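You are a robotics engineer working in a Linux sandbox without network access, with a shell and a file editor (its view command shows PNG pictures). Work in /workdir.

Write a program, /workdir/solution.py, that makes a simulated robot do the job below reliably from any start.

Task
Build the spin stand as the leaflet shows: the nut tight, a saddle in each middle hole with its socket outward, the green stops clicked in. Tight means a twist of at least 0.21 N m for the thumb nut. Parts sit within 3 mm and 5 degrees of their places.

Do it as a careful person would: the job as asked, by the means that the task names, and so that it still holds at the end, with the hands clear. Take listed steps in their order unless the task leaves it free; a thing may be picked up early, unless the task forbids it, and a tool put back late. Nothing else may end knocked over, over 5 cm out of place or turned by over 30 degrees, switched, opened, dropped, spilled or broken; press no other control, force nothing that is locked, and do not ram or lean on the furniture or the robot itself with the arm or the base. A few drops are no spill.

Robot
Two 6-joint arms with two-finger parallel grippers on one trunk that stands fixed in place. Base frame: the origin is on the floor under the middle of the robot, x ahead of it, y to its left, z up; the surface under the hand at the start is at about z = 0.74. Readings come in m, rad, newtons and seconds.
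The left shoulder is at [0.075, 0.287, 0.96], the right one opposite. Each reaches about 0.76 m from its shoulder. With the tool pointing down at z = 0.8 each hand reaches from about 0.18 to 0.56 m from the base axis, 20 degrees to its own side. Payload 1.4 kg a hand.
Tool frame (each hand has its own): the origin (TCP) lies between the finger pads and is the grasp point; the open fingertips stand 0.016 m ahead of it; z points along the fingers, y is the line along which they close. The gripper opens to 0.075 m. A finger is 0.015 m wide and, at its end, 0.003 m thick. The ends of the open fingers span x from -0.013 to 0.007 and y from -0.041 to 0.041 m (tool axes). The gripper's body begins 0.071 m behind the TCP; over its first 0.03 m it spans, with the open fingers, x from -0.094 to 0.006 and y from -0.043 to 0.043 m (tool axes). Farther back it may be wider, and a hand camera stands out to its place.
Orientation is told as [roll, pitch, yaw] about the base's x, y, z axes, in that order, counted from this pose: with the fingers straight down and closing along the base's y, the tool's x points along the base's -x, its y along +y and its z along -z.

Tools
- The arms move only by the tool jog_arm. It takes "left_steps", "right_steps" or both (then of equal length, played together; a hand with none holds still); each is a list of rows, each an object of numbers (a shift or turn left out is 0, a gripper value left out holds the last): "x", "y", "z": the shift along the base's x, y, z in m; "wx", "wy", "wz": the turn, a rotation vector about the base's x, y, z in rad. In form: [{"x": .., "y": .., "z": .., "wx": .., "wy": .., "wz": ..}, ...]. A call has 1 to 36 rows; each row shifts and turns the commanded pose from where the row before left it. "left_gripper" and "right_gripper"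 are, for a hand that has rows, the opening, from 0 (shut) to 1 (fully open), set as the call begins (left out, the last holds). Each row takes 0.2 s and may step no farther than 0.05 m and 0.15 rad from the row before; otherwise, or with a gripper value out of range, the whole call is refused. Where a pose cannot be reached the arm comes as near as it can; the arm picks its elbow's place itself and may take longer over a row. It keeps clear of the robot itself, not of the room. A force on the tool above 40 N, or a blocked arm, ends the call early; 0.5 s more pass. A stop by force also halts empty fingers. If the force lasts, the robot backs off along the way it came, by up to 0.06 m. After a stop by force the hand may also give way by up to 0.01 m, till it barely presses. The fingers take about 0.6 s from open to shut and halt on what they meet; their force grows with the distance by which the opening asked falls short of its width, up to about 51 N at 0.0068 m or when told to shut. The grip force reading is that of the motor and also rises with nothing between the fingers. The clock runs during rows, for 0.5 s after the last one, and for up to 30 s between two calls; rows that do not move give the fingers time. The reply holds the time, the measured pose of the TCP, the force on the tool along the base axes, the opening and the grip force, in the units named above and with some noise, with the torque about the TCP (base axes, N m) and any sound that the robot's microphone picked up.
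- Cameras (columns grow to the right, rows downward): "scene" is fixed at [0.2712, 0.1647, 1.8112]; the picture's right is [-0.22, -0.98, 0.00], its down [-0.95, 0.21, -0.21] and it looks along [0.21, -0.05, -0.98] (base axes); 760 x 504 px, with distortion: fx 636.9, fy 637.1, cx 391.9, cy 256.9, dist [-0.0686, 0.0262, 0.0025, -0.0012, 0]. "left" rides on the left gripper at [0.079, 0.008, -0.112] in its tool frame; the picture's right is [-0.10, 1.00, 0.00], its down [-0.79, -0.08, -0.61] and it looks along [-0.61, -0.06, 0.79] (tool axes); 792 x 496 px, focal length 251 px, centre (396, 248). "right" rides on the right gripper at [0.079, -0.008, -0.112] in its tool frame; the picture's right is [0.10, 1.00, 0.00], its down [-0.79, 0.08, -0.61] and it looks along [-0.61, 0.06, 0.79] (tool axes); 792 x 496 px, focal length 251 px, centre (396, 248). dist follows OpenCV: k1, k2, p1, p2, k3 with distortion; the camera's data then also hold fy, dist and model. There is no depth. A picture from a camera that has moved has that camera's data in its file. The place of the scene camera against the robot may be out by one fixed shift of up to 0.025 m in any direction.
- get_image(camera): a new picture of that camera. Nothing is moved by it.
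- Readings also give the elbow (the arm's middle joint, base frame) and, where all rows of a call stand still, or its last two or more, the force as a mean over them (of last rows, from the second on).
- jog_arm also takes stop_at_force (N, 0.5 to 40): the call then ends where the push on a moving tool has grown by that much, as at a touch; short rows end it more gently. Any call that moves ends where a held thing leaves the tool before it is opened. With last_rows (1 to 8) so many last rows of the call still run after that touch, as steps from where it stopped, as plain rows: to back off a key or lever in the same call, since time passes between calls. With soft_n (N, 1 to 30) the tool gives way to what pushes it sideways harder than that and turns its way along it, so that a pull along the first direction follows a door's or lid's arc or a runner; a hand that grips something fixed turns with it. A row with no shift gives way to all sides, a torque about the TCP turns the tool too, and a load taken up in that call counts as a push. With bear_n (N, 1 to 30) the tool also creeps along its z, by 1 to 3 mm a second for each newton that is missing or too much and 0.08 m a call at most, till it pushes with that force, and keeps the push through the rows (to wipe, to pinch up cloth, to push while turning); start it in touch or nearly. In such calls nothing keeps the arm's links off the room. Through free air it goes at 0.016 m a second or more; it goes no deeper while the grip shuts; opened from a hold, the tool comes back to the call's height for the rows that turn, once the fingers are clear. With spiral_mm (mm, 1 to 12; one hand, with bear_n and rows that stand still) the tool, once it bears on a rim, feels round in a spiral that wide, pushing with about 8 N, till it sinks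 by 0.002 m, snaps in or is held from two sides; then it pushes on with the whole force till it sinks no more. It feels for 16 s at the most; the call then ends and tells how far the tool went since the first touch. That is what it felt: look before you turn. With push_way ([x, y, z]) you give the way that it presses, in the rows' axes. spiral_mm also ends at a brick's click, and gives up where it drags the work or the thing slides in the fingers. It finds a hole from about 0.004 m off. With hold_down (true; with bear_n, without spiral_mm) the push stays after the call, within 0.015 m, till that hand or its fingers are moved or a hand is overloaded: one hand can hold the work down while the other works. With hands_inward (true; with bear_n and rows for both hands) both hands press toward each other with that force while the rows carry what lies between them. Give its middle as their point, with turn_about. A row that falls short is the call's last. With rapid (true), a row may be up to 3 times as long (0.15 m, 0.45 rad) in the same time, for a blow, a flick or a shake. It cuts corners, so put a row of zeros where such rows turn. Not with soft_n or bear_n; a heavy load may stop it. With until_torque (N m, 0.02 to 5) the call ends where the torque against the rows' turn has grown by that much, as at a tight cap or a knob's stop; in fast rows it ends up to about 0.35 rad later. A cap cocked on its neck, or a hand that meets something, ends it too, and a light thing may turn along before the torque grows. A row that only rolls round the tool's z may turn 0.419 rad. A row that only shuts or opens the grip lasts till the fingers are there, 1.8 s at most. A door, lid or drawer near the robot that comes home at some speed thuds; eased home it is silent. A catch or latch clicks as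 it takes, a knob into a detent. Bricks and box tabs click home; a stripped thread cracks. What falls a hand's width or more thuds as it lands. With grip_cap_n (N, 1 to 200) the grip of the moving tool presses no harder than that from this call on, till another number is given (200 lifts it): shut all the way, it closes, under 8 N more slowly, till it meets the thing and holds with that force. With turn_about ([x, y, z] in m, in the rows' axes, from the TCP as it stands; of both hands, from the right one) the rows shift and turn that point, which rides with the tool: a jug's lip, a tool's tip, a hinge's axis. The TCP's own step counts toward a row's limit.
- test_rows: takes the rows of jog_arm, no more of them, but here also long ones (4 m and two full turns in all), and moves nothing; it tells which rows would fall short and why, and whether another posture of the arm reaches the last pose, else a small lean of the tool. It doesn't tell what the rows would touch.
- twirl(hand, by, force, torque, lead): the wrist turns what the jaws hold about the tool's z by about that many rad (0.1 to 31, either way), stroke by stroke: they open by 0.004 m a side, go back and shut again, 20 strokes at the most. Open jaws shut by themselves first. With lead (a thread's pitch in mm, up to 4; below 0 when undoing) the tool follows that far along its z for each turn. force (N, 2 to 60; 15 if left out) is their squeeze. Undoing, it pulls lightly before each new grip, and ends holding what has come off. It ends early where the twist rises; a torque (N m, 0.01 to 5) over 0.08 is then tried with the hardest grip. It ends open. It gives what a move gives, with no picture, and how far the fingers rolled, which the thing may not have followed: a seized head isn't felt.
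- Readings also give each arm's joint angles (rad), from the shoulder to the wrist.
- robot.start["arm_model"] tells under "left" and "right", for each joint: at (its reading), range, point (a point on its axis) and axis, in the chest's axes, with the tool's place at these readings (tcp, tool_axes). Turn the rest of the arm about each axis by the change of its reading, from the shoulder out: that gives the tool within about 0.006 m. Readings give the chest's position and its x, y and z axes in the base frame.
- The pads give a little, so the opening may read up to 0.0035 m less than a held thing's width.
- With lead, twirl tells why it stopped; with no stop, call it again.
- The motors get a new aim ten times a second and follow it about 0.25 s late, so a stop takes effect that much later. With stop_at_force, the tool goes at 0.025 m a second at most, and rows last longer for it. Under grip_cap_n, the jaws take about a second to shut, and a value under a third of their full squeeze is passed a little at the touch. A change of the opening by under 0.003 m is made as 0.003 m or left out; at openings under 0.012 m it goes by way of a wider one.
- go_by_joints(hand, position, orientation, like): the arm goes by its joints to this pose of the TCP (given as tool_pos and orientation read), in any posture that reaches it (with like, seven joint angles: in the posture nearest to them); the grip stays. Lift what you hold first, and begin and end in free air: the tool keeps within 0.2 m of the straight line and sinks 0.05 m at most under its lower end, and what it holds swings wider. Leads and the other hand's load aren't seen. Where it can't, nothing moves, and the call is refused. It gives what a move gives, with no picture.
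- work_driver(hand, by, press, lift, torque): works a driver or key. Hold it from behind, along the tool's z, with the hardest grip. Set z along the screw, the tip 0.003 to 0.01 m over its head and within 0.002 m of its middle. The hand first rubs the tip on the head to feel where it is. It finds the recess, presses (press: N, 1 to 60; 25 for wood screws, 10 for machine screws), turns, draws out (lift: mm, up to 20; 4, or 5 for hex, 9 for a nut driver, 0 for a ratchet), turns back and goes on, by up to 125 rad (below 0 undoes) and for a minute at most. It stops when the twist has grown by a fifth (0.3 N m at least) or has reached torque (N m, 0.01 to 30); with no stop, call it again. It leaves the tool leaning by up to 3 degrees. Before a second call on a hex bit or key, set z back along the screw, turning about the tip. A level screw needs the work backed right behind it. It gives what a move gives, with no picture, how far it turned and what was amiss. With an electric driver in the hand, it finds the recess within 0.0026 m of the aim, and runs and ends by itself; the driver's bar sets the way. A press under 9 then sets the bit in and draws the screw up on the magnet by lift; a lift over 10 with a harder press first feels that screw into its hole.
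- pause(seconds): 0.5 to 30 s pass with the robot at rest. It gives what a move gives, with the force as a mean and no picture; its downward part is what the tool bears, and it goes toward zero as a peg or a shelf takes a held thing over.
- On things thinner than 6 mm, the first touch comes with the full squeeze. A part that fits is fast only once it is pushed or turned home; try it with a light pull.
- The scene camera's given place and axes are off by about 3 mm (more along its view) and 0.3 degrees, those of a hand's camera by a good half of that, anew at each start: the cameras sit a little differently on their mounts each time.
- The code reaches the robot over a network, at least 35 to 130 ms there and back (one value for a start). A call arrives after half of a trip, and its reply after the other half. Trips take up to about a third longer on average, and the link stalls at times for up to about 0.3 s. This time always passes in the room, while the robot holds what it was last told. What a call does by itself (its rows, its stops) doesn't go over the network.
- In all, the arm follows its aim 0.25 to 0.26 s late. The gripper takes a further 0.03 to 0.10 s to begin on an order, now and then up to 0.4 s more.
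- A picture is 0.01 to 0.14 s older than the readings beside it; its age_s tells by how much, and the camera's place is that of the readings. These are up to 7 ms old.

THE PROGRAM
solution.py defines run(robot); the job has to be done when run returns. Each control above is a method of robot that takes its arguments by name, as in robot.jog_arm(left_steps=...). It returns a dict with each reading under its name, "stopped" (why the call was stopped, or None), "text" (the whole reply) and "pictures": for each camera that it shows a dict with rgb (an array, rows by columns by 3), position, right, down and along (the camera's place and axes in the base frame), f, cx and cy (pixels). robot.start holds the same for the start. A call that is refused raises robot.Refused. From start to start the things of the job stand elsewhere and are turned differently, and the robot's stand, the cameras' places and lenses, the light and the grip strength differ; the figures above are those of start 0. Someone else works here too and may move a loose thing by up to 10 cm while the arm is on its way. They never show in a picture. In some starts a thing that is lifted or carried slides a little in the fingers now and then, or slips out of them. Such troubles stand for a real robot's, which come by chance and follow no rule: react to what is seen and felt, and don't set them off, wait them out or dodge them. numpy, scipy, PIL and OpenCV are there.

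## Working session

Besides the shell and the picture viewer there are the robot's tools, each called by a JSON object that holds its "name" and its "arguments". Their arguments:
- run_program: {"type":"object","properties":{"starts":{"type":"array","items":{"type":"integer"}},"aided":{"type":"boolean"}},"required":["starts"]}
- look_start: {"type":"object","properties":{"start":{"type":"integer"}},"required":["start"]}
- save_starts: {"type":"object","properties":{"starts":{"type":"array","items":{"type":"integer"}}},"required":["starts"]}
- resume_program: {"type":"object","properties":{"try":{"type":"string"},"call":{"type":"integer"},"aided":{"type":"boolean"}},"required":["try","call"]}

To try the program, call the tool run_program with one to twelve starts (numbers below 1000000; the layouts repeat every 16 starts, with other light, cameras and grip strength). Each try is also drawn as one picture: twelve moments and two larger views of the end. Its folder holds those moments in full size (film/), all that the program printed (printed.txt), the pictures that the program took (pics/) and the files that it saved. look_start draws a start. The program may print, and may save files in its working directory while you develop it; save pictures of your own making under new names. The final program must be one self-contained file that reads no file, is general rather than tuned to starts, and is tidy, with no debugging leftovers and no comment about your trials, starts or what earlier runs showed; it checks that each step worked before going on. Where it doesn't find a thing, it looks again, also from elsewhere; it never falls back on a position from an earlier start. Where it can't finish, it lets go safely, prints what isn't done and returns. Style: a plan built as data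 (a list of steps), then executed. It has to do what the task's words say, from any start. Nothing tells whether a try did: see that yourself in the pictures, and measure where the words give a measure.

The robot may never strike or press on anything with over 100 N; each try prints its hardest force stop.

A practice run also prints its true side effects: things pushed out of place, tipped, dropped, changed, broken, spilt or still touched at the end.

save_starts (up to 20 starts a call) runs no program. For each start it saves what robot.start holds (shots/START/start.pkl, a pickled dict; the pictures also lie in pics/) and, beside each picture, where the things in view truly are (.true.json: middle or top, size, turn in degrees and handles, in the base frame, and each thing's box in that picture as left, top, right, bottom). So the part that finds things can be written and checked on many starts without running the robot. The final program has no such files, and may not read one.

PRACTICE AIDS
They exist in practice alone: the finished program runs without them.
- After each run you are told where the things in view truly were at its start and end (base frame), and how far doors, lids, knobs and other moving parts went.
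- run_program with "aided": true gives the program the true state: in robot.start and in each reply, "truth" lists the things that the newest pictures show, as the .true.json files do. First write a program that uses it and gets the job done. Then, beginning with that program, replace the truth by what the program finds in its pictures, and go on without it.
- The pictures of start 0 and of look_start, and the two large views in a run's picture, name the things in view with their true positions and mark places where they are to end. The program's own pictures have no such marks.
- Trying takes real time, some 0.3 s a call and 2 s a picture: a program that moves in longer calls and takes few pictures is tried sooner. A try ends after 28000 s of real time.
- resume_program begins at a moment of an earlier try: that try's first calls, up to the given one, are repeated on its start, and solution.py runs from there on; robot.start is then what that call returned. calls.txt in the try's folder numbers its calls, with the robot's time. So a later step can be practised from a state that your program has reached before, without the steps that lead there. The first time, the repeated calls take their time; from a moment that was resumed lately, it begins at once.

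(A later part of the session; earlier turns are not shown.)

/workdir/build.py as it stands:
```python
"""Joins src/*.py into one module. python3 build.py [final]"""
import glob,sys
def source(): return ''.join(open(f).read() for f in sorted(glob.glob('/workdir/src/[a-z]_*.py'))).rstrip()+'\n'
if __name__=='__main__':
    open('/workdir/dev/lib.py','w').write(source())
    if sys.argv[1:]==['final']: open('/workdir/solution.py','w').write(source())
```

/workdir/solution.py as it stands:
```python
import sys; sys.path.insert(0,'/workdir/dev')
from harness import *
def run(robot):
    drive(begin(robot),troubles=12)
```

```bash
cd /workdir; cat src/i_planning.py | head -300
```

```text
# ---------------------------------------------------------------- ways to take a thing

@dataclass
class Pinches:
    """Where the pads may hold a kind: rows of point (3), closing axis (3), width and cost.

    give is how much higher they still hold it. Pinches that cost ROUGH or more, and those that are
    slanted, rolled or skewed (degrees), serve only to put the thing down elsewhere.
    """
    rows: list
    give: float
    rolls: tuple = (0,)
    skews: tuple = (0, -12, 12, -24, 24, -35, 35)


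ROUGH = 5


def all_round(height, width, cost=0):
    return [(0, 0, height, np.cos(angle), np.sin(angle), 0, width, cost) for angle in steps_of(10, 180)]


ARM_PINCHES = Pinches([(x * end, 0, z, 0, 1, 0, 22, cost) for end in (-1, 1) for x, z, cost in (
    (20, 8.5, 0), (37, 7.5, 1), (50, 7.5, 2.5), (70, 7.5, ROUGH + 1), (90, 7.5, ROUGH + 3))],
    4.5, (0, -6, 6, -11, 11, -15, 15, -20, 20, -26, 26), (0,))
PINCHES = {
    RING: Pinches(all_round(4.5, 36), 3.5), CAGE: Pinches(all_round(5, 36), 2.5), DISC: Pinches(all_round(4.2, 40), 3.5),
    HUB: Pinches(all_round(49, 55.6), 3), NUT: Pinches(all_round(9, 31), 4),
    SILVER_ARM: ARM_PINCHES, BLACK_ARM: ARM_PINCHES,
    SADDLE: Pinches([(0, 0, 11, 0, 1, 0, 31.8, 0), (0, 0, 16, 1, 0, 0, 43.7, 1.5)], 5, (0, -8, 8)),
    PEG: Pinches(all_round(22, 15.8) + all_round(13, 15.8, ROUGH + 2) + all_round(27, 15.8, ROUGH + 2)
                 + [(0, 0, 14.6, 0, 0, 1, 29.3, ROUGH)], 3.5),
}
TURNING_PINCHES = Pinches([(x * end, 0, 7.5, 0, 1, 0, 22, cost) for end in (-1, 1) for x, cost in (
    (138, 0), (100, 0.2), (55, 0.4))], 3)


class Grips:
    """Tool poses that take a thing as it lies, and how it would then lie in the tool's frame."""

    def __init__(self, thing, pinches, rough):
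        rows = np.array([row for row in pinches.rows if rough or row[7] < ROUGH], float)
        rows = rows[np.abs(rows[:, 3:6] @ thing.frame[2, :3]) < (0.62 if rough else 0.22)]
        rolls, skews = (pinches.rolls, pinches.skews) if rough else ((0,), (0,))
        row, sign, lean, roll, skew = (values.ravel() for values in np.meshgrid(
            np.arange(len(rows)), (-1, 1), np.arange(-40, 53, 4) * DEG, np.array(rolls) * DEG, np.array(skews) * DEG))
        points, axes = carry(thing.frame, rows[row, :3] * MM), sign[:, None] * rows[row, 3:6] @ thing.frame[:3, :3].T
        yaw, slant = np.arctan2(-axes[:, 0], axes[:, 1]), np.arcsin(axes[:, 2])
        self.width, self.give = rows[row, 6] * MM, pinches.give * MM
        points[:, 2] -= self.width / 2 * np.abs(np.sin(roll))
        self.tools, in_line = (pose(points - turned @ PAD, turned) for turned in (
            tool_axes(yaw + skew, lean, slant + roll), tool_axes(yaw, lean, slant + roll)))
        self.held = inverse(in_line) @ thing.frame
        self.cost = (rows[row, 7] + ((lean - 8 * DEG) / (40 * DEG)) ** 2 + (slant / (20 * DEG)) ** 2
                     + (roll / (18 * DEG)) ** 2 + (skew / (15 * DEG)) ** 2)


# ---------------------------------------------------------------- planning among the things

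TRUNK = Shape([box(None, (-100, 125), (-400, 400), (400, 970))])
COLUMN = np.array([5, 11, 19, 28, 38, 50, 64, 80, 100, 125]) * MM
SPARE = 0.7 * MM
DIRECT = 6.0
BOWS = np.random.default_rng(0).normal(0, 0.3, (16, 6)) * (np.arange(16) > 0)[:, None]
SCREWING_HEIGHT = 120.5 * MM
SCREWING_OPENING = 48 * MM
TURNS = tuple(np.array([0, -30, 30, -60, 60, -90, 90, -120, 120, -150, 150, 180]) * DEG)


@dataclass
class Move:
    """A way to take a thing and to set it down, after turning the rotor by turn.

    spots are poses on the table with their costs, if the thing is only to be laid elsewhere.
    """
    hand: Hand
    thing: Thing
    tool: np.ndarray = None
    opening: float = None
    width: float = None
    held: np.ndarray = None
    turn: float = 0.0
    cost: float = 0.0
    spots: tuple = None


def posture_cost(hand, tools, firmness=1):
    """The cost of tool poses that leave the joints little room, or are like ones at which a step has failed."""
    room = hand.room(tools)
    cost = np.where(room > 0.02 + 0.02 * firmness, firmness * (np.maximum(0.3 - room, 0) / 0.2) ** 2, np.inf)
    for tool in hand.setbacks:
        cost = cost + 2.5 * ((length((tools - tool)[..., :2, 3]) < 0.04) & ((tools * tool)[..., :3, :3].sum((-1, -2)) > 2.9))
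    return cost


def seat_cost(hand, tools, frames, seat):
    """The cost of setting a thing down: best with the camera well above it, and the fingers steep."""
    sight = unit((tools @ hand.errors.eye)[..., :3, 3] - frames[..., :3, 3])
    posture = np.maximum(*(posture_cost(hand, shifted(tools, height * Z), 3) for height in (0, seat.travel + 8 * MM)))
    return (posture + (np.arccos(np.clip(sight[..., 2], -1, 1)) / (55 * DEG)) ** 4
            + (np.arccos(np.clip(-tools[..., 2, 2], -1, 1)) / (60 * DEG)) ** 4)


def distances(points, obstacles):
    """How far points are from the obstacles and the table, which the fingertips may graze."""
    result = points[..., 2] - TABLE + 1.5 * MM
    for shape, frame in obstacles:
        result = np.minimum(result, shape.distance(frame, points))
    return result


def gripper_clearance(tools, opening, obstacles):
    middles, radii = gripper_balls(opening)
    return (distances(carry(tools, middles), obstacles) - radii).min(-1)


def outer_balls(count=36):
    """The indices of some of the gripper's balls that lie far apart, the fingertips first."""
    middles = gripper_balls(0.04)[0]
    chosen = list(np.flatnonzero((middles[:, 2] > 13 * MM) & (np.abs(middles[:, 1]) > 0.021) & (np.abs(middles[:, 0] - MM) > 4 * MM)))
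    while len(chosen) < count:
        chosen.append(length(middles[:, None] - middles[chosen]).min(-1).argmax())
    return chosen


OUTER_BALLS = outer_balls()


def may_clear(tools, openings, obstacles, most):
    """A quick first check of many tool poses: whether rising by most might set them free."""
    middles, radii = gripper_balls(openings, OUTER_BALLS)
    return (distances(carry(tools, middles), obstacles) - radii).min(-1, initial=1) + most > SPARE


def leaves_freely(tool, way, opening, obstacles):
    """Whether the gripper gets ever more room as it rises that way."""
    column = shifted(tool, np.outer(COLUMN, way))
    return (gripper_clearance(column, opening, obstacles) > np.minimum(0.1 * COLUMN, 8 * MM)).all()


def lifts_freely(tool, opening, obstacles):
    """Whether a tool that leaves freely along its fingers also does so straight up, as it does with a load."""
    return abs(tool[2, 1]) < 0.02 or leaves_freely(tool, Z, opening, obstacles)


def rise_to_clear(tool, opening, obstacles, most):
    """How far a tool pose has to rise to be free, and to leave freely along its fingers; None if it can't."""
    middles, radii = gripper_balls(opening)
    points = carry(tool, middles)
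    room = distances(points, obstacles) - radii
    if room.min() + most < SPARE:
        return None
    rises, near = np.arange(0, max(most, 0) + 1e-6, 0.5 * MM), room < most + SPARE
    free = (distances(points[near] + np.outer(rises, Z)[:, None], obstacles) - radii[near] >= SPARE).all(-1)
    if not free.any():
        return None
    rise = rises[free.argmax()]
    return rise if leaves_freely(shifted(tool, rise * Z), way_up(tool), opening, obstacles) else None


def arm_shapes(hand, joints, opening):
    """The gripper and the links of an arm, as the other one's obstacles."""
    places = link_frames(hand.side, joints + hand.errors.values[5:])[0]
    cube = np.array(list(itertools.product((-0.035, 0.035), repeat=3)))
    links = [Solid((places[first:first + 2, None] + cube).reshape(-1, 3)) for first in (1, 2, 3)]
    return [(gripper_bulk(opening), hand.errors.tool(joints)), (Shape(links), np.eye(4))]


def arm_clearance(hand, joints, opening, obstacles):
    """The clearance of the gripper, its load and the forearm for rows of joint angles."""
    middles, radii = gripper_balls(opening)
    if hand.load:
        edges = hand.load.kind.shape.edges
        load = carry(hand.held, edges[::len(edges) // 100 + 1, 0])
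        middles, radii = np.vstack([middles, load]), np.r_[radii, np.zeros(len(load))]
    places = link_frames(hand.side, joints + hand.errors.values[5:])[0]
    forearm = np.linspace(places[:, 2], places[:, 3], 6, axis=1)
    points = np.concatenate([carry(hand.errors.tool(joints), middles), forearm], 1)
    return np.minimum((distances(points, obstacles) - np.r_[radii, np.full(6, 0.04)]).min(-1), joint_room(hand.side, joints) + 0.02)


def reaches_above(hand, tool, height):
    return hand.room(shifted(tool, height * Z)) > 0.02


class World:
    """The things on the table, and plans for moving among them."""

    def __init__(self, hands):
        self.hands, self.things, self.table = hands, [], None

    def all(self, kind, mounted=None):
        return [thing for thing in self.things if thing.kind is kind and mounted in (None, thing.mounted)]

    @property
    def axis(self):
        return self.all(BASE)[0].place

    @property
    def rotor(self):
        return [thing for thing in self.things if thing.mounted]

    def spin(self, angle):
        """The motion of the rotor as it turns by an angle."""
        return flat_pose(self.axis, angle) @ pose(-self.axis)

    def turn_rotor(self, angle):
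        for thing in self.rotor:
            thing.frame = self.spin(angle) @ thing.frame

    def shift_stand(self, shift):
        for thing in self.rotor + self.all(BASE):
            thing.frame = shifted(thing.frame, shift * (1, 1, 0))

    def free_seats(self, seat):
        """The carriers, with the poses on them, that no part has taken yet."""
        carriers = [thing for thing in self.things if thing.kind in seat.carriers and (thing.mounted or thing.kind is BASE)]
        return [(carrier, local) for carrier in carriers for local in seat.poses
                if all(length(thing.place - carry(carrier.frame, local[:3, 3])) > 8.5 * MM for thing in self.all(seat.kind, True))]

    def seat_frames(self, seat):
        return np.array([carrier.frame @ local for carrier, local in self.free_seats(seat)])

    def next_seat(self):
        return next((seat for seat in SEATS if self.free_seats(seat)), None)

    def offsets(self, frames, seen):
        """The steps from poses on the rotor to a seen one, less what the arms' play on the hub accounts for."""
        spokes = frames[..., :3, 3] - self.axis
        play = np.cross(spokes, seen[:3, 3] - self.axis)[..., 2] / np.maximum(length(spokes[..., :2]), 0.09) ** 2
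        return step_between(self.spin(np.clip(play, -0.06, 0.06)) @ frames, seen)

    def settle(self, thing, seat):
        """Counts a thing as mounted if it sits in one of the free seats."""
        frames = self.seat_frames(seat)
        steps = self.offsets(frames, thing.frame)
        best = (length(steps[:, :3]) + 0.02 * length(steps[:, 3:])).argmin()
        if sits(steps[best], seat.slack):
            thing.frame, thing.mounted = frames[best], True

    def foreseen(self, seat):
        """The world as it will be when the saddles' or the stops' turn has come."""
        world = copy.copy(self)
        world.things = [thing for thing in self.things if thing.kind in (BASE, JIG, LEAFLET, PEG, seat.kind)]
        for earlier in (HUB_SEAT, SILVER_SEAT, BLACK_SEAT, NUT_SEAT) + (SADDLE_SEAT,) * 4 * (seat is PEG_SEAT):
            world.things.append(Thing(earlier.kind, world.seat_frames(earlier)[0], mounted=True))
        return world

    def shapes(self, *without, turn=0.0):
        """Shape and frame of all that stands on the table."""
        spin = self.spin(turn) if turn else np.eye(4)
        return [(thing.kind.shape, spin @ thing.frame if thing.mounted else thing.frame) for thing in self.things
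                if thing not in without and all(thing is not hand.load for hand in self.hands)]

    def obstacles(self, hand, *without, turn=0.0):
        others = [shape for other in self.hands if other is not hand and other.busy
                  for shape in arm_shapes(other, other.joints, other.opening)]
        return self.shapes(*without, turn=turn) + others + [(TRUNK, np.eye(4))]

    def route(self, hand, tool, opening):
        """Joint angles that lead to a pose: those up, and those across as low as is safe and down.

        The way across stays over the height of the loose parts, since they may have been moved. If need be, it is bowed.
        """
        tallest = 80 if self.all(HUB, False) and hand.load not in self.all(HUB) else 20
        layer = Shape([box(None, (190, 900), (-780, 780), (0, tallest))]), pose(TABLE * Z)
        obstacles, start, best = self.obstacles(hand), hand.aimed, (0, None)
        for bow, extra in itertools.product(BOWS, (0, 0.02, 0.045, 0.07, 0.1, 0.13, 0.17, 0.22)):
            if best[0] > (5 * MM if bow.any() else 12 * MM):
                break
            level = min(start[2, 3], tool[2, 3]) + extra
            up, down = (hand.joints_for(shifted(end, np.outer(np.linspace(0, max(level - end[2, 3], 0), 5), hand.way_up(end))))
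                        for end in (start, tool))
            part = np.linspace(0, 1, int((np.abs(down[-1] - up[-1]) + 2 * np.abs(bow)).max() / 0.04) + 2)[:, None]
            across = up[-1] + part * (down[-1] - up[-1]) + np.sin(np.pi * part) * bow
            room = min(arm_clearance(hand, across, width, obstacles).min() for width in {opening, hand.opening})
            room = min(room, max(arm_clearance(hand, across, opening, [layer]).min() + 7 * MM, 8 * MM))
            if room > best[0]:
                best = room, (up[1:], [*across[1:], *down[-2::-1]])
        if best[1] is None:
            raise Trouble(f"no free way for the {hand.side} hand")
        return best[1]

    def take(self, hand, thing, grips, index, turn):
        """The grip of that index, opened and raised as far as it has to be; None if it isn't free."""
        obstacles = self.obstacles(hand, turn=turn)
        for play in (14 * MM, 8 * MM, 22 * MM):
            opening = min(grips.width[index] + play, FULL_OPENING)
            dip = (opening - grips.width[index]) / 2 * abs(grips.tools[index][2, 1])
            rises = [rise_to_clear(grips.tools[index], width, obstacles, grips.give + dip) for width in (opening, opening - 5 * MM)]
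            if None not in rises:
                rise = max(max(rises) - dip, 0)
                tool = shifted(grips.tools[index], rise * Z)
                held = shifted(grips.held[index], -rise * tool[2, :3])
                free = lifts_freely(tool, grips.width[index], self.obstacles(hand, thing, turn=turn))
                move = Move(hand, thing, tool, opening, grips.width[index], held, turn)
                return move if free and reaches_above(hand, tool, 0.03) else None
        return None

    def risk(self, move):
```

```bash
cd /workdir; cat src/i_planning.py | tail -n +301
```

```text
        """The cost of passing close by the rotor on the way down to a thing on the table."""
        if move.thing.aloft:
            return 0.0
        middles, radii = gripper_balls(move.opening)
        points = carry(shifted(move.tool, np.outer(COLUMN[::2], way_up(move.tool))), middles)
        room = min(((part.kind.shape.distance(self.spin(move.turn) @ part.frame, points) - radii).min()
                    for part in self.rotor), default=1)
        return 3 * max(1 - room / (12 * MM), 0)

    def in_sight(self, hand, tools, thing, turn):
        """Whether the camera sees a loose thing past the rotor, from just over these tool poses."""
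        part = np.linspace(0.3, 1, 12)[:, None]
        lines = thing.middle + part * ((tools @ hand.errors.eye)[:, None, :3, 3] + 15 * MM * Z - thing.middle)
        rotor = [(other.kind.shape, self.spin(turn) @ other.frame) for other in self.rotor]
        return (distances(lines, rotor) > 5 * MM + 15 * MM * (1 - part[:, 0])).all(-1)

    def gap(self, hand, thing, held, width, frame, drop, turn=0.0):
        """How far above a frame a held thing has to be let go; None if that is more than drop."""
        tool, obstacles = shifted(frame, min(drop, 0) * Z) @ inverse(held), self.obstacles(hand, thing, turn=turn)
        gaps = [rise_to_clear(tool, opening, obstacles, max(drop, 0)) for opening in (width - 1 * MM, width + 7 * MM)]
        return None if None in gaps or not lifts_freely(shifted(tool, max(gaps) * Z), width, obstacles) else max(gaps)

    def plan(self, thing, frames, seat, costs=0.0):
        """The best move that takes a thing to one of the frames, which are on the rotor or ON_TABLE."""
        rough, drop = seat is ON_TABLE, seat.drop_of(thing) - 1.5 * MM
        grips, best = Grips(thing, PINCHES[thing.kind], rough), Move(None, thing, cost=np.inf)
        for hand in self.hands if rough or not thing.upset else ():
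            prices = grips.cost + posture_cost(hand, grips.tools)
            usable = np.argsort(prices)[:np.isfinite(prices).sum()]
            still = self.obstacles(hand, thing, *self.rotor)
            usable = usable[may_clear(grips.tools[usable], grips.width[usable] + 6 * MM, still, grips.give)][:600]
            for turn in self.turns(thing):
                extra = 0.0 if turn == 0 else 1.5 + abs(turn) / 2
                obstacles, places = self.obstacles(hand, thing, turn=turn), frames if rough else self.spin(turn) @ frames
                chosen = usable[extra + prices[usable] + np.min(costs) < best.cost - 0.3]
                chosen = chosen[thing.aloft | self.in_sight(hand, grips.tools[chosen], thing, turn)]
                chosen = chosen[may_clear(grips.tools[chosen], grips.width[chosen] + 6 * MM, obstacles, grips.give)][:250]
                tools = places @ inverse(grips.held[chosen])[:, None]
                totals = extra + prices[chosen, None] + costs + seat_cost(hand, tools, places, seat)
                effort = 300 if rough and not turn else 80
                for row in np.argsort(totals.min(-1)):
                    columns = np.argsort(totals[row])[:min(30, (totals[row] < best.cost).sum())]
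                    if effort <= 0 or not len(columns):
                        break
                    columns = columns[may_clear(tools[row, columns], grips.width[chosen[row]] + 7 * MM, obstacles, drop)]
                    move = self.take(hand, thing, grips, chosen[row], turn) if len(columns) else None
                    effort -= bool(len(columns))
                    risk = self.risk(move) if move else np.inf
                    for column in columns[totals[row, columns] + risk < best.cost][:6]:
                        effort -= 1
                        if self.gap(hand, thing, move.held, move.width, places[column], drop, turn) is not None:
                            best = replace(move, cost=totals[row, column] + risk)
                            break
        return best

    def spots(self, thing, lying):
        """Poses on the bare table at which a thing would lie well clear of all others and of the rotor's sweep."""
        places = np.array([(x, y, TABLE) for x in np.arange(0.27, 0.62, 0.03) for y in np.arange(-0.48, 0.49, 0.03)])
        yaws = np.array(steps_of(20, 360) if len(thing.kind.yaws) > 1 else steps_of(60, 360))
        frames = (flat_pose(places[:, None], yaws) @ lying).reshape(-1, 4, 4)
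        outline = thing.kind.shape.edges[:, 0]
        points = carry(frames, outline[np.unique(np.rint(carry(lying, outline)[:, :2] / (16 * MM)), axis=0, return_index=True)[1]])
        sweep = 0.16 if thing.kind in (SADDLE, PEG) or self.all(SILVER_ARM, True) else 0.07
        room = np.min([shape.distance(frame, points) for shape, frame in self.shapes(thing)]
                      + [length(points[..., :2] - self.axis[:2]) - sweep, -self.table.distance(points) - 10 * MM], (0, 2))
        return frames[room > 20 * MM], (np.maximum(60 * MM - room, 0)[room > 20 * MM] / (30 * MM)) ** 2

    def good_spots(self, thing, lying, seat, frames):
        """Free spots on all sides and in all turns, with their costs: low where the thing can be taken well to one of a seat's frames."""
        spots, costs = self.spots(thing, lying)
        grips = Grips(Thing(thing.kind, lying), PINCHES[thing.kind], False)
        places = np.concatenate([self.spin(turn) @ frames[::len(frames) // 40 + 1] for turn in TURNS[:5]])
        onward = np.full(len(spots), 2.0 * DIRECT)
        for hand in self.hands:
            chosen = np.argsort(grips.cost)[:600:1 + len(grips.cost) // 300]
            prices = grips.cost[chosen] + seat_cost(hand, places @ inverse(grips.held[chosen])[:, None], places, seat).min(-1)
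            for index in np.argsort(prices)[:40:4]:
                onward = np.minimum(onward, prices[index] + posture_cost(hand, spots @ inverse(grips.held[chosen[index]])))
        order = np.argsort(costs + 2 * onward)
        groups = np.digitize(spots[order, 1, 3], (-0.15, 0.15)) + 3 * np.rint(yaw_of(spots[order] @ inverse(lying)) / DEG)
        best = np.concatenate([order[groups == group][:16:2] for group in np.unique(groups)])
        return spots[best], (costs + 2 * onward)[best]

    def turns(self, thing):
        """The turns of the rotor that may help with a part."""
        helpful = self.all(SILVER_ARM, True) or (self.all(HUB, True) and not thing.kind.round)
        return TURNS if helpful and not thing.aloft else TURNS[:1]

    def plan_aside(self, thing, seat, frames):
        """A move that lays a thing where it can be taken well to one of a seat's frames; on its side first, if it is upside down."""
        spots, costs = self.good_spots(thing, thing.kind.poses[-1], seat, frames)
        if thing.upset and thing.frame[2, 2] < -0.7:
            sides = [self.good_spots(thing, lying, ON_TABLE, spots) for lying in thing.kind.upsets if lying[2, 2] > -0.7]
            spots, costs = map(np.concatenate, zip(*sides))
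        move = self.plan(thing, spots, ON_TABLE, costs)
        move.spots = spots, costs
        return move

    def next_move(self, seat):
        """The best move toward filling a seat: straight there, or else by way of a better spot. It has no hand if there is none."""
        frames, things = self.seat_frames(seat), self.all(seat.kind, False)
        if not things:
            raise Trouble(f"no {seat.kind.name} in sight")
        things = [thing for thing in things if thing.aloft] or things
        best = min((self.plan(thing, frames, seat) for thing in things), key=lambda move: move.cost)
        for thing in things:
            if best.cost > DIRECT + thing.detours:
                aside = self.plan_aside(thing, seat, frames)
                if aside.hand and (best.hand is None or aside.cost < best.cost + ROUGH):
                    return aside
        return best

    def early_move(self, seat):
        """A move that lays a thing aside now, because the rotor would make that harder; None if none does."""
        later = self.foreseen(seat)
        frames = later.seat_frames(seat)
        for thing in self.all(seat.kind, False):
            if not thing.detours and length(thing.place - self.axis) < 0.24 and later.plan(thing, frames, seat).cost > DIRECT:
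                move = self.plan_aside(thing, seat, frames)
                if move.cost < later.plan_aside(thing, seat, frames).cost - 1:
                    return move
        return None

    def choose_frame(self, hand, frames, seat, costs=0.0):
        """For a held thing: the index of the best frame that it can be brought to, and the gap there."""
        totals = costs + seat_cost(hand, frames @ inverse(hand.held), frames, seat)
        for index in np.argsort(totals)[:min(300, np.isfinite(totals).sum())]:
            gap = self.gap(hand, hand.load, hand.held, hand.width, frames[index], seat.drop_of(hand.load))
            if gap is not None:
                return index, gap
        raise Trouble(f"the {hand.load.kind.name} can't be set down as it is held")

    def rotor_grips(self, hands, angle):
        """Grips on the rotor with which it can be turned by an angle, best first: those that leave its middle free."""
        arms = [thing for thing in self.rotor if thing.kind in ARMS]
        spins = self.spin(np.linspace(0, angle, int(abs(angle) / 0.15) + 2))
        options = []
        for thing in arms or self.all(HUB, True):
            grips = Grips(thing, TURNING_PINCHES if arms else PINCHES[HUB], False)
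            off_axis = length((carry(grips.tools, BODY_BALLS[:, :3] * MM) - self.axis)[..., :2]).min(-1)
            for hand in hands:
                costs = grips.cost + posture_cost(hand, spins[:, None] @ grips.tools).max(0)
                costs += (np.maximum(0.17 - off_axis, 0) / 0.03) ** 2
                options += [(costs[index], hand, thing, grips, index) for index in np.flatnonzero(np.isfinite(costs))]
        for cost, hand, thing, grips, index in sorted(options, key=lambda option: option[0])[:200]:
            move = self.take(hand, thing, grips, index, 0.0)
            still = self.obstacles(hand, *self.rotor)
            if move and gripper_clearance(spins @ move.tool, move.opening, still).min() > 5 * MM \
                    and reaches_above(hand, spins[-1] @ move.tool, 0.03):
                move.cost = cost
                yield move

    def stroke(self, hand, lean, holder):
        """The longest clockwise arc of tool poses round the nut that keeps clear of the holding hand."""
        axes = tool_axes(np.arange(180, -180, -4) * DEG, lean)
        tools = pose(self.axis + SCREWING_HEIGHT * Z - axes @ PAD, axes)
        joints = hand.errors.joints(tools)
        free = (hand.room(tools) > 0.09) & reaches_above(hand, tools, 0.03)
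        other = arm_shapes(holder.hand, holder.hand.errors.joints(holder.tool), holder.opening)
        free[free] = arm_clearance(hand, joints[free], SCREWING_OPENING, other) > 12 * MM
        runs = [list(run) for usable, run in itertools.groupby(range(len(free)), free.__getitem__) if usable]
        return tools[max(runs, key=len, default=[])[:40]]

    def plan_screwing(self):
        """A grip that holds the rotor, the other hand, and its stroke round the nut."""
        options = []
        for hand, other in (self.hands, self.hands[::-1]):
            for holder in itertools.islice(self.rotor_grips([other], 0.0), 0, 24, 3):
                options += [(holder, hand, self.stroke(hand, lean * DEG, holder)) for lean in (18, 26)]
        return max(options, key=lambda option: len(option[2]) - 4 * option[0].cost)


# ---------------------------------------------------------------- moving a thing that can't be taken as it lies

STRIDE = 5 * MM
GYRATION = 0.095
SPINE = np.outer(np.linspace(-0.144, 0.144, 25), X)
FINGERTIPS = np.array([(x, y * side, z + 0.6) for x, y, z in FINGER_END for side in (-1, 1)]) * MM


def floor_plan(world, thing):
    """A function that tells how far points are from what a bar on the table has to keep off."""
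    def reader(room):
        return lambda points: room[tuple(np.clip(np.rint((points[..., :2] - CORNER) / CELL).astype(int), 0, np.array(CELLS) - 1).T)].T

    grid = np.stack(np.meshgrid(*map(np.arange, CELLS), [0], indexing="ij"), -1)[:, :, 0] * CELL + np.r_[CORNER, TABLE + 3 * MM]
    fields = [-world.table.distance(grid)] + [other.kind.shape.distance(other.frame, grid) - (other.kind is not JIG) * 4 * MM
                                              for other in world.things if other is not thing and not other.mounted]
    return reader(np.min([field + max(12 * MM - reader(field)(carry(thing.frame, SPINE)).min(), 0) for field in fields], 0))


def strokes(frame, room):
    """Ways to draw a point of a bar along it and then aside: the points, the bar's poses and which of them it gets to."""
    handle, veer, strides, bend = (values.ravel() for values in np.meshgrid(
        np.array([-135, -85, -35, 35, 85, 135]) * MM, np.arange(-9, 10, 3) * DEG, (0, 4, 10, 18, 26, 34, 42, 50),
        np.array([-120, -90, -65, -40, -20, 20, 40, 65, 90, 120]) * DEG))
    handles, yaw, poses, free = np.outer(handle, X), np.full(len(handle), yaw_of(frame)), [], []
    place, ahead = carry(frame, handles), yaw + np.pi * (handle < 0)
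    for count in range(80):
        poses.append(flat_pose(place, yaw) @ pose(-handles))
        free.append(room(carry(poses[-1], SPINE)).min(-1) > 9.5 * MM)
        heading = ahead + np.where(count < strides, veer, bend)
        place = place + STRIDE * turn(np.outer(heading, Z)) @ X
        yaw = yaw + STRIDE * np.sin(heading - yaw) * handle / (handle ** 2 + GYRATION ** 2)
    return handles, np.stack(poses, 1), np.minimum.accumulate(np.stack(free, 1), 1)


def ease_of_taking(hands, kind, frames, room):
    """For poses of a bar on the table: the joints' room in its best grip, less for a slanted one."""
    grips = Grips(Thing(kind, np.eye(4)), Pinches(PINCHES[kind].rows, 0, (0, -13, 13), (0,)), True)
    chosen = np.random.default_rng(0).permutation(len(grips.tools))[:300]
    tools = frames[:, None] @ grips.tools[chosen]
    fingers = room(carry(tools, PAD + np.outer((-1, 1), Y) * 19 * MM)).min(-1)
    ease = np.max([hand.room(tools) for hand in hands], 0)
    return (np.minimum(ease, 0.25) - 0.01 * grips.cost[chosen] - (fingers < 2 * MM)).max(-1)


def fingertip_tools(world, thing, points):
    """The best hand, with its poses, to put the shut fingertips on a row of points; None if neither can."""
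    axes = tool_axes(*(values.ravel() * DEG for values in np.meshgrid(np.arange(-180, 180, 15), np.arange(-40, 45, 10), np.arange(-50, 55, 5))))
    tips = FINGERTIPS @ axes.transpose(0, 2, 1)
    tools = pose(points - tips[np.arange(len(tips)), tips[..., 2].argmin(-1)][:, None], axes[:, None])
    options = []
    for hand in world.hands:
        costs = posture_cost(hand, tools[:, np.linspace(0, len(points) - 1, 5).astype(int)]).max(-1) + 10 * (1 + axes[:, 2, 2])
        options += [(costs[index], hand, tools[index]) for index in np.flatnonzero(np.isfinite(costs))]
    for _, hand, path in sorted(options, key=lambda option: option[0])[:20]:
        obstacles = world.obstacles(hand, thing)
        if gripper_clearance(path, 0.0, obstacles).min() > 3 * MM \
                and all(leaves_freely(end, way_up(end), 0.0, obstacles) for end in path[[0, -1]]):
            return hand, path
    return None


def plan_drag(world, thing):
    """A hand, its poses and the poses of a bar that it drags to where that can be taken, or nearer to it."""
    room = floor_plan(world, thing)
    handles, poses, free = strokes(thing.frame, room)
    free[:, :-1] &= ~free[:, 1:] | (np.arange(free.shape[1] - 1) % 8 == 0)
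    steps, ways = np.nonzero(free.T)
    ends = poses[ways, steps]
    first = np.unique(np.rint(np.c_[ends[:, :2, 3] / (4 * MM, 15 * MM), yaw_of(ends) / 0.04]), axis=0, return_index=True)[1]
    first = np.sort(first)[::len(first) // 1500 + 1]
    worth = ease_of_taking(world.hands, thing.kind, ends[first], room) - 0.25 * STRIDE * steps[first]
    for index in first[np.argsort(-worth)[:min(40, (worth > worth[0]).sum())]]:
        frames = poses[ways[index], :steps[index] + 1]
        found = fingertip_tools(world, thing, carry(frames, (handles[ways[index]] + 10 * MM * Z)[None])[:, 0])
        if found:
            return *found, frames
    raise Trouble(f"the {thing.kind.name} lies out of reach")


def plan_shove(world, thing):
    """A hand and its poses that shove a small thing with shut fingertips, to where it is nearer and has more room."""
    start, radius = np.r_[thing.middle[:2], TABLE + 4 * MM], thing.kind.shape.radius
    ways = (turn(np.outer(steps_of(20, 360), Z)) @ X)[:, None]
    tracks = start + ways * np.linspace(-radius - 10 * MM, 25 * MM, 8)[:, None]
    ahead = start + ways * np.linspace(radius, 25 * MM + 2 * radius, 5)[:, None]
    room = np.min([shape.distance(frame, ahead) for shape, frame in world.shapes(thing)] + [-world.table.distance(ahead)], (0, 2))
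    way_out = np.min([length(ahead[:, -1] - shoulder) for shoulder in SHOULDER.values()], 0)
    for index in np.argsort(np.maximum(way_out, 0.5) - 3 * np.minimum(room, 25 * MM))[:(room > 5 * MM).sum()]:
        found = fingertip_tools(world, thing, tracks[index])
        if found and leaves_freely(found[1][0], way_up(found[1][0]), 0.0, world.shapes()):
            return found
    raise Trouble(f"there is no way to take the {thing.kind.name}")
```

```bash
cd /workdir; python3 build.py; (time python3 dev/fake.py 0n 13) 2>&1 | tail -20
```

```text
0 calls 678 rows 3888 cpu 31 The spin stand is built. | 
13 calls 632 rows 3717 cpu 32 The spin stand is built. | 

real	1m3.608s
user	1m1.214s
sys	0m2.375s
```

```bash
cd /workdir; cat dev/harness.py; grep "=== state" runs/030_start61/trace.txt | tail -12; grep "=== state" runs/030_start59/trace.txt | tail -12
```

```text
"""Development only: runs lib with tracing, checkpoints and resuming."""
import os,sys; sys.path.insert(0,'/workdir/dev')
from rec import *
import lib,traceback,functools,io,json
from lib import *
np.set_printoptions(precision=1,suppress=True,linewidth=200,floatmode='fixed')
KINDS={k.name:k for k in (BASE,JIG,LEAFLET)+PARTS}
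class P(pickle.Pickler):
    def persistent_id(s,o):
        if isinstance(o,Kind): return ('k',o.name)
        if isinstance(o,Rec): return ('r',)
class U(pickle.Unpickler):
    robot=None
    def persistent_load(s,p): return KINDS[p[1]] if p[0]=='k' else s.robot
def save(B,name):
    for h in B.hands: h.reply=strip(h.reply)
    with open(name,'wb') as f: P(f).dump(B)
def load(name,robot=None):
    u=U(open(name,'rb')); u.robot=robot; return u.load()
G={'depth':0,'rec':None,'out':None,'pics':0}
def say(*a):
    if G['out']: print(f"{G['rec'].n:4d}"+' '*G['depth'],*a,file=G['out'],flush=True)
def describe(T):
    z=T[:3,2]; y=T[:3,1]; yaw=np.arctan2(-y[0],y[1]); h=np.array([np.cos(yaw),np.sin(yaw),0])
    return f'{(T[:3,3]-TABLE*Z)*1e3} y{yaw/DEG:.0f} l{np.arctan2(z@h,-z[2])/DEG:.0f} r{np.arcsin(y[2])/DEG:.0f}'
def st(s): return f'{s[:3]*1e3}mm {s[3:]/DEG}deg'
def brief(a):
    if isinstance(a,Hand): return a.side
    if isinstance(a,Thing): return f'{a.kind.name}@{((a.place-TABLE*Z)*1e3).round().astype(int)}'+(f'U{a.frame[2,:3].round().astype(int)}' if a.upset else '')
    if isinstance(a,Seat): return a.kind.name
    if isinstance(a,Move): return f'[{a.hand.side} {brief(a.thing)} {describe(a.tool)} open{a.opening*1e3:.0f} turn{a.turn/DEG:.0f} c{a.cost:.1f}]' if a.hand else '[none]'
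    if isinstance(a,np.ndarray): return describe(a) if a.shape==(4,4) else st(a) if a.shape==(6,) else str(a*1e3) if a.shape==(3,) else f'arr{a.shape}'
    if isinstance(a,(float,np.floating)): return f'{a:.4g}'
    if isinstance(a,(bool,np.bool_,int,str)): return str(a)
    return '.'
def trace(cls,name,result=True):
    f=getattr(cls,name)
    @functools.wraps(f)
    def g(s,*a,**k):
        say(name,*[brief(x) for x in a]); G['depth']+=1
        try:
            r=f(s,*a,**k)
            if result and r is not None: say('->',brief(r))
            return r
        except Trouble as e:
            if not hasattr(e,'said'): say('SURPRISE' if isinstance(e,Surprise) else 'TROUBLE',e); e.said=1
            raise
        finally: G['depth']-=1
    setattr(cls,name,g)
def install():
    names={id(k.shape):k.name for k in KINDS.values()}
    f0=lib.fit_shape
    def fit(views,shape,frame,doubt,others=()):
        r=f0(views,shape,frame,doubt,others)
        if len(views)>1 and sys._getframe(2).f_code.co_name in ('offset_of','trial_'): say(f'  fit review {names[id(shape)]} q{r.quality:.2f} n{r.points} d{st(step_between(frame,r.frame))}')
        if len(views)==1 and hasattr(views[0],'call') and id(shape) in names and not G.get('quiet'):
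            who=sys._getframe(1).f_code.co_name
            say(f'  fit {who} {names[id(shape)]} q{r.quality:.2f} n{r.points} d{st(step_between(frame,r.frame))}')
            G['rec'].note(kind=names[id(shape)],call=views[0].call,start=frame,frame=r.frame,quality=r.quality,who=who,doubt=doubt)
        return r
    lib.fit_shape=fit
    l0=Observer.look
    def look(s,hand):
        v=l0(s,hand); v.call=G['rec'].n
        say(f'look {hand.side} hits {v.hits}/{len(v.marks)} sd{np.sqrt(np.trace(v.doubt[:3,:3]))*1e3:.2f} tool {describe(v.tool)} vs model {(v.tool-hand.tool)[:3,3]*1e3}')
        G['rec'].note(view=v.call,pose=v.pose,tool=v.tool,tone=v.table_tone,opening=hand.opening,held=hand.held if hand.load else None,load=hand.load.kind.name if hand.load else None,
                      things=[(t.kind.name,t.frame,t.mounted) for t in s.world.things if t is not hand.load],side=hand.side)
        return v
    Observer.look=look
    p0=Hand.play
    def play(s,aims,opening=None,**k):
        try: return p0(s,aims,opening,**k)
        finally:
            say(f'  {sys._getframe(2).f_code.co_name}.{sys._getframe(1).f_code.co_name} {s.side[0]} rows{len(aims)} trail{(s.tool-s.aimed)[:3,3]*1e3} F{s.force} Tz{s.reply[s.side+"_torque"][2]:.2f} open{s.opening*1e3:.1f}',
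                *[f'{k}={v}' for k,v in s.reply.items() if k in('stopped','heard') and v])
    Hand.play=play
    for cls in (Observer,Builder):
        for n,f in list(vars(cls).items()):
            if callable(f) and not n.startswith('_') and n not in QUIET: trace(cls,n)
    s0=lib.search
    def search(views,kind,count,others,*a):
        r=s0(views,kind,count,others,*a); say('search',kind.name,count,*[f'{brief(Thing(kind,f.frame))} q{f.quality:.2f}' for f in r]); return r
    lib.search=search
QUIET=('replanning','fill','travel','fit_mounted','look','in_front','fit_held','refit_held','refit_carrier','refit_lying','park','scene','find_loose_things')
def begin(robot,resume=None):
    rec=Rec(robot); G['rec']=rec; G['out']=open('trace.txt','w'); install()
    if resume: B=load(f'/workdir/runs/{resume[0]}/state_{resume[1]}.pkl',rec); rec.n=B.call
    else: B=Builder(rec)
    return B
def checkpoint(B,name):
    B.call=G['rec'].n; save(B,f'state_{name}.pkl'); say(f'=== state {name} at call {B.call} cpu {time.process_time():.0f}')
class Enough(BaseException): pass
def drive(B,first=0,last=99,troubles=99):
    """The plan with checkpoints; the first round begins at step first."""
    S={'first':first,'n':0}
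    m0=Builder.mount
    def mount(s,seat): m0(s,seat); checkpoint(s,f'm{len(s.world.rotor)}')
    Builder.mount=mount
    def wrap_step(i,name,skill):
        def f(b,*a):
            if i<S['first']: return
            S['first']=0
            if i>last: raise Enough
            n=G['rec'].n; say('=== step',i,name)
            try: getattr(b,skill.__name__)(*a)
            except Exception as e:
                if not isinstance(e,Trouble): say('ERROR',traceback.format_exc()[-900:])
                S['n']+=1; checkpoint(b,f't{S["n"]}')
                if S['n']>=troubles: print('stop at trouble',e); raise Enough
                raise
            if G['rec'].n>n and skill.__name__ in ('survey','make_room','tighten'): checkpoint(b,f'{skill.__name__}{S["n"]}')
        return f
    try: carry_out(B,[(name,wrap_step(i,name,skill),*a) for i,(name,skill,*a) in enumerate(PLAN)])
    except Enough: pass
def guarded(B,f):
    try: f()
    except Exception: say(traceback.format_exc()[-700:] if not isinstance(sys.exc_info()[1],Trouble) else ''); print(traceback.format_exc()[-200:]); checkpoint(B,'error')
 945 === state survey4 at call 945 cpu 168
 945 === state t5 at call 945 cpu 168
 968 === state survey5 at call 968 cpu 182
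 968 === state t6 at call 968 cpu 182
 991 === state survey6 at call 991 cpu 195
 991 === state t7 at call 991 cpu 196
1016 === state survey7 at call 1016 cpu 211
1016 === state t8 at call 1016 cpu 211
1039 === state survey8 at call 1039 cpu 226
1039 === state t9 at call 1039 cpu 227
1064 === state survey9 at call 1064 cpu 243
1064 === state t10 at call 1064 cpu 244
 792 === state t4 at call 792 cpu 133
 818 === state survey4 at call 818 cpu 148
 832 === state t5 at call 832 cpu 150
 858 === state survey5 at call 858 cpu 166
 886 === state m15 at call 886 cpu 169
 967 === state m16 at call 967 cpu 173
 985 === state t6 at call 985 cpu 174
1011 === state survey6 at call 1011 cpu 186
1037 === state m15 at call 1037 cpu 188
1044 === state t7 at call 1044 cpu 190
1070 === state survey7 at call 1070 cpu 209
1114 === state m16 at call 1114 cpu 215
```

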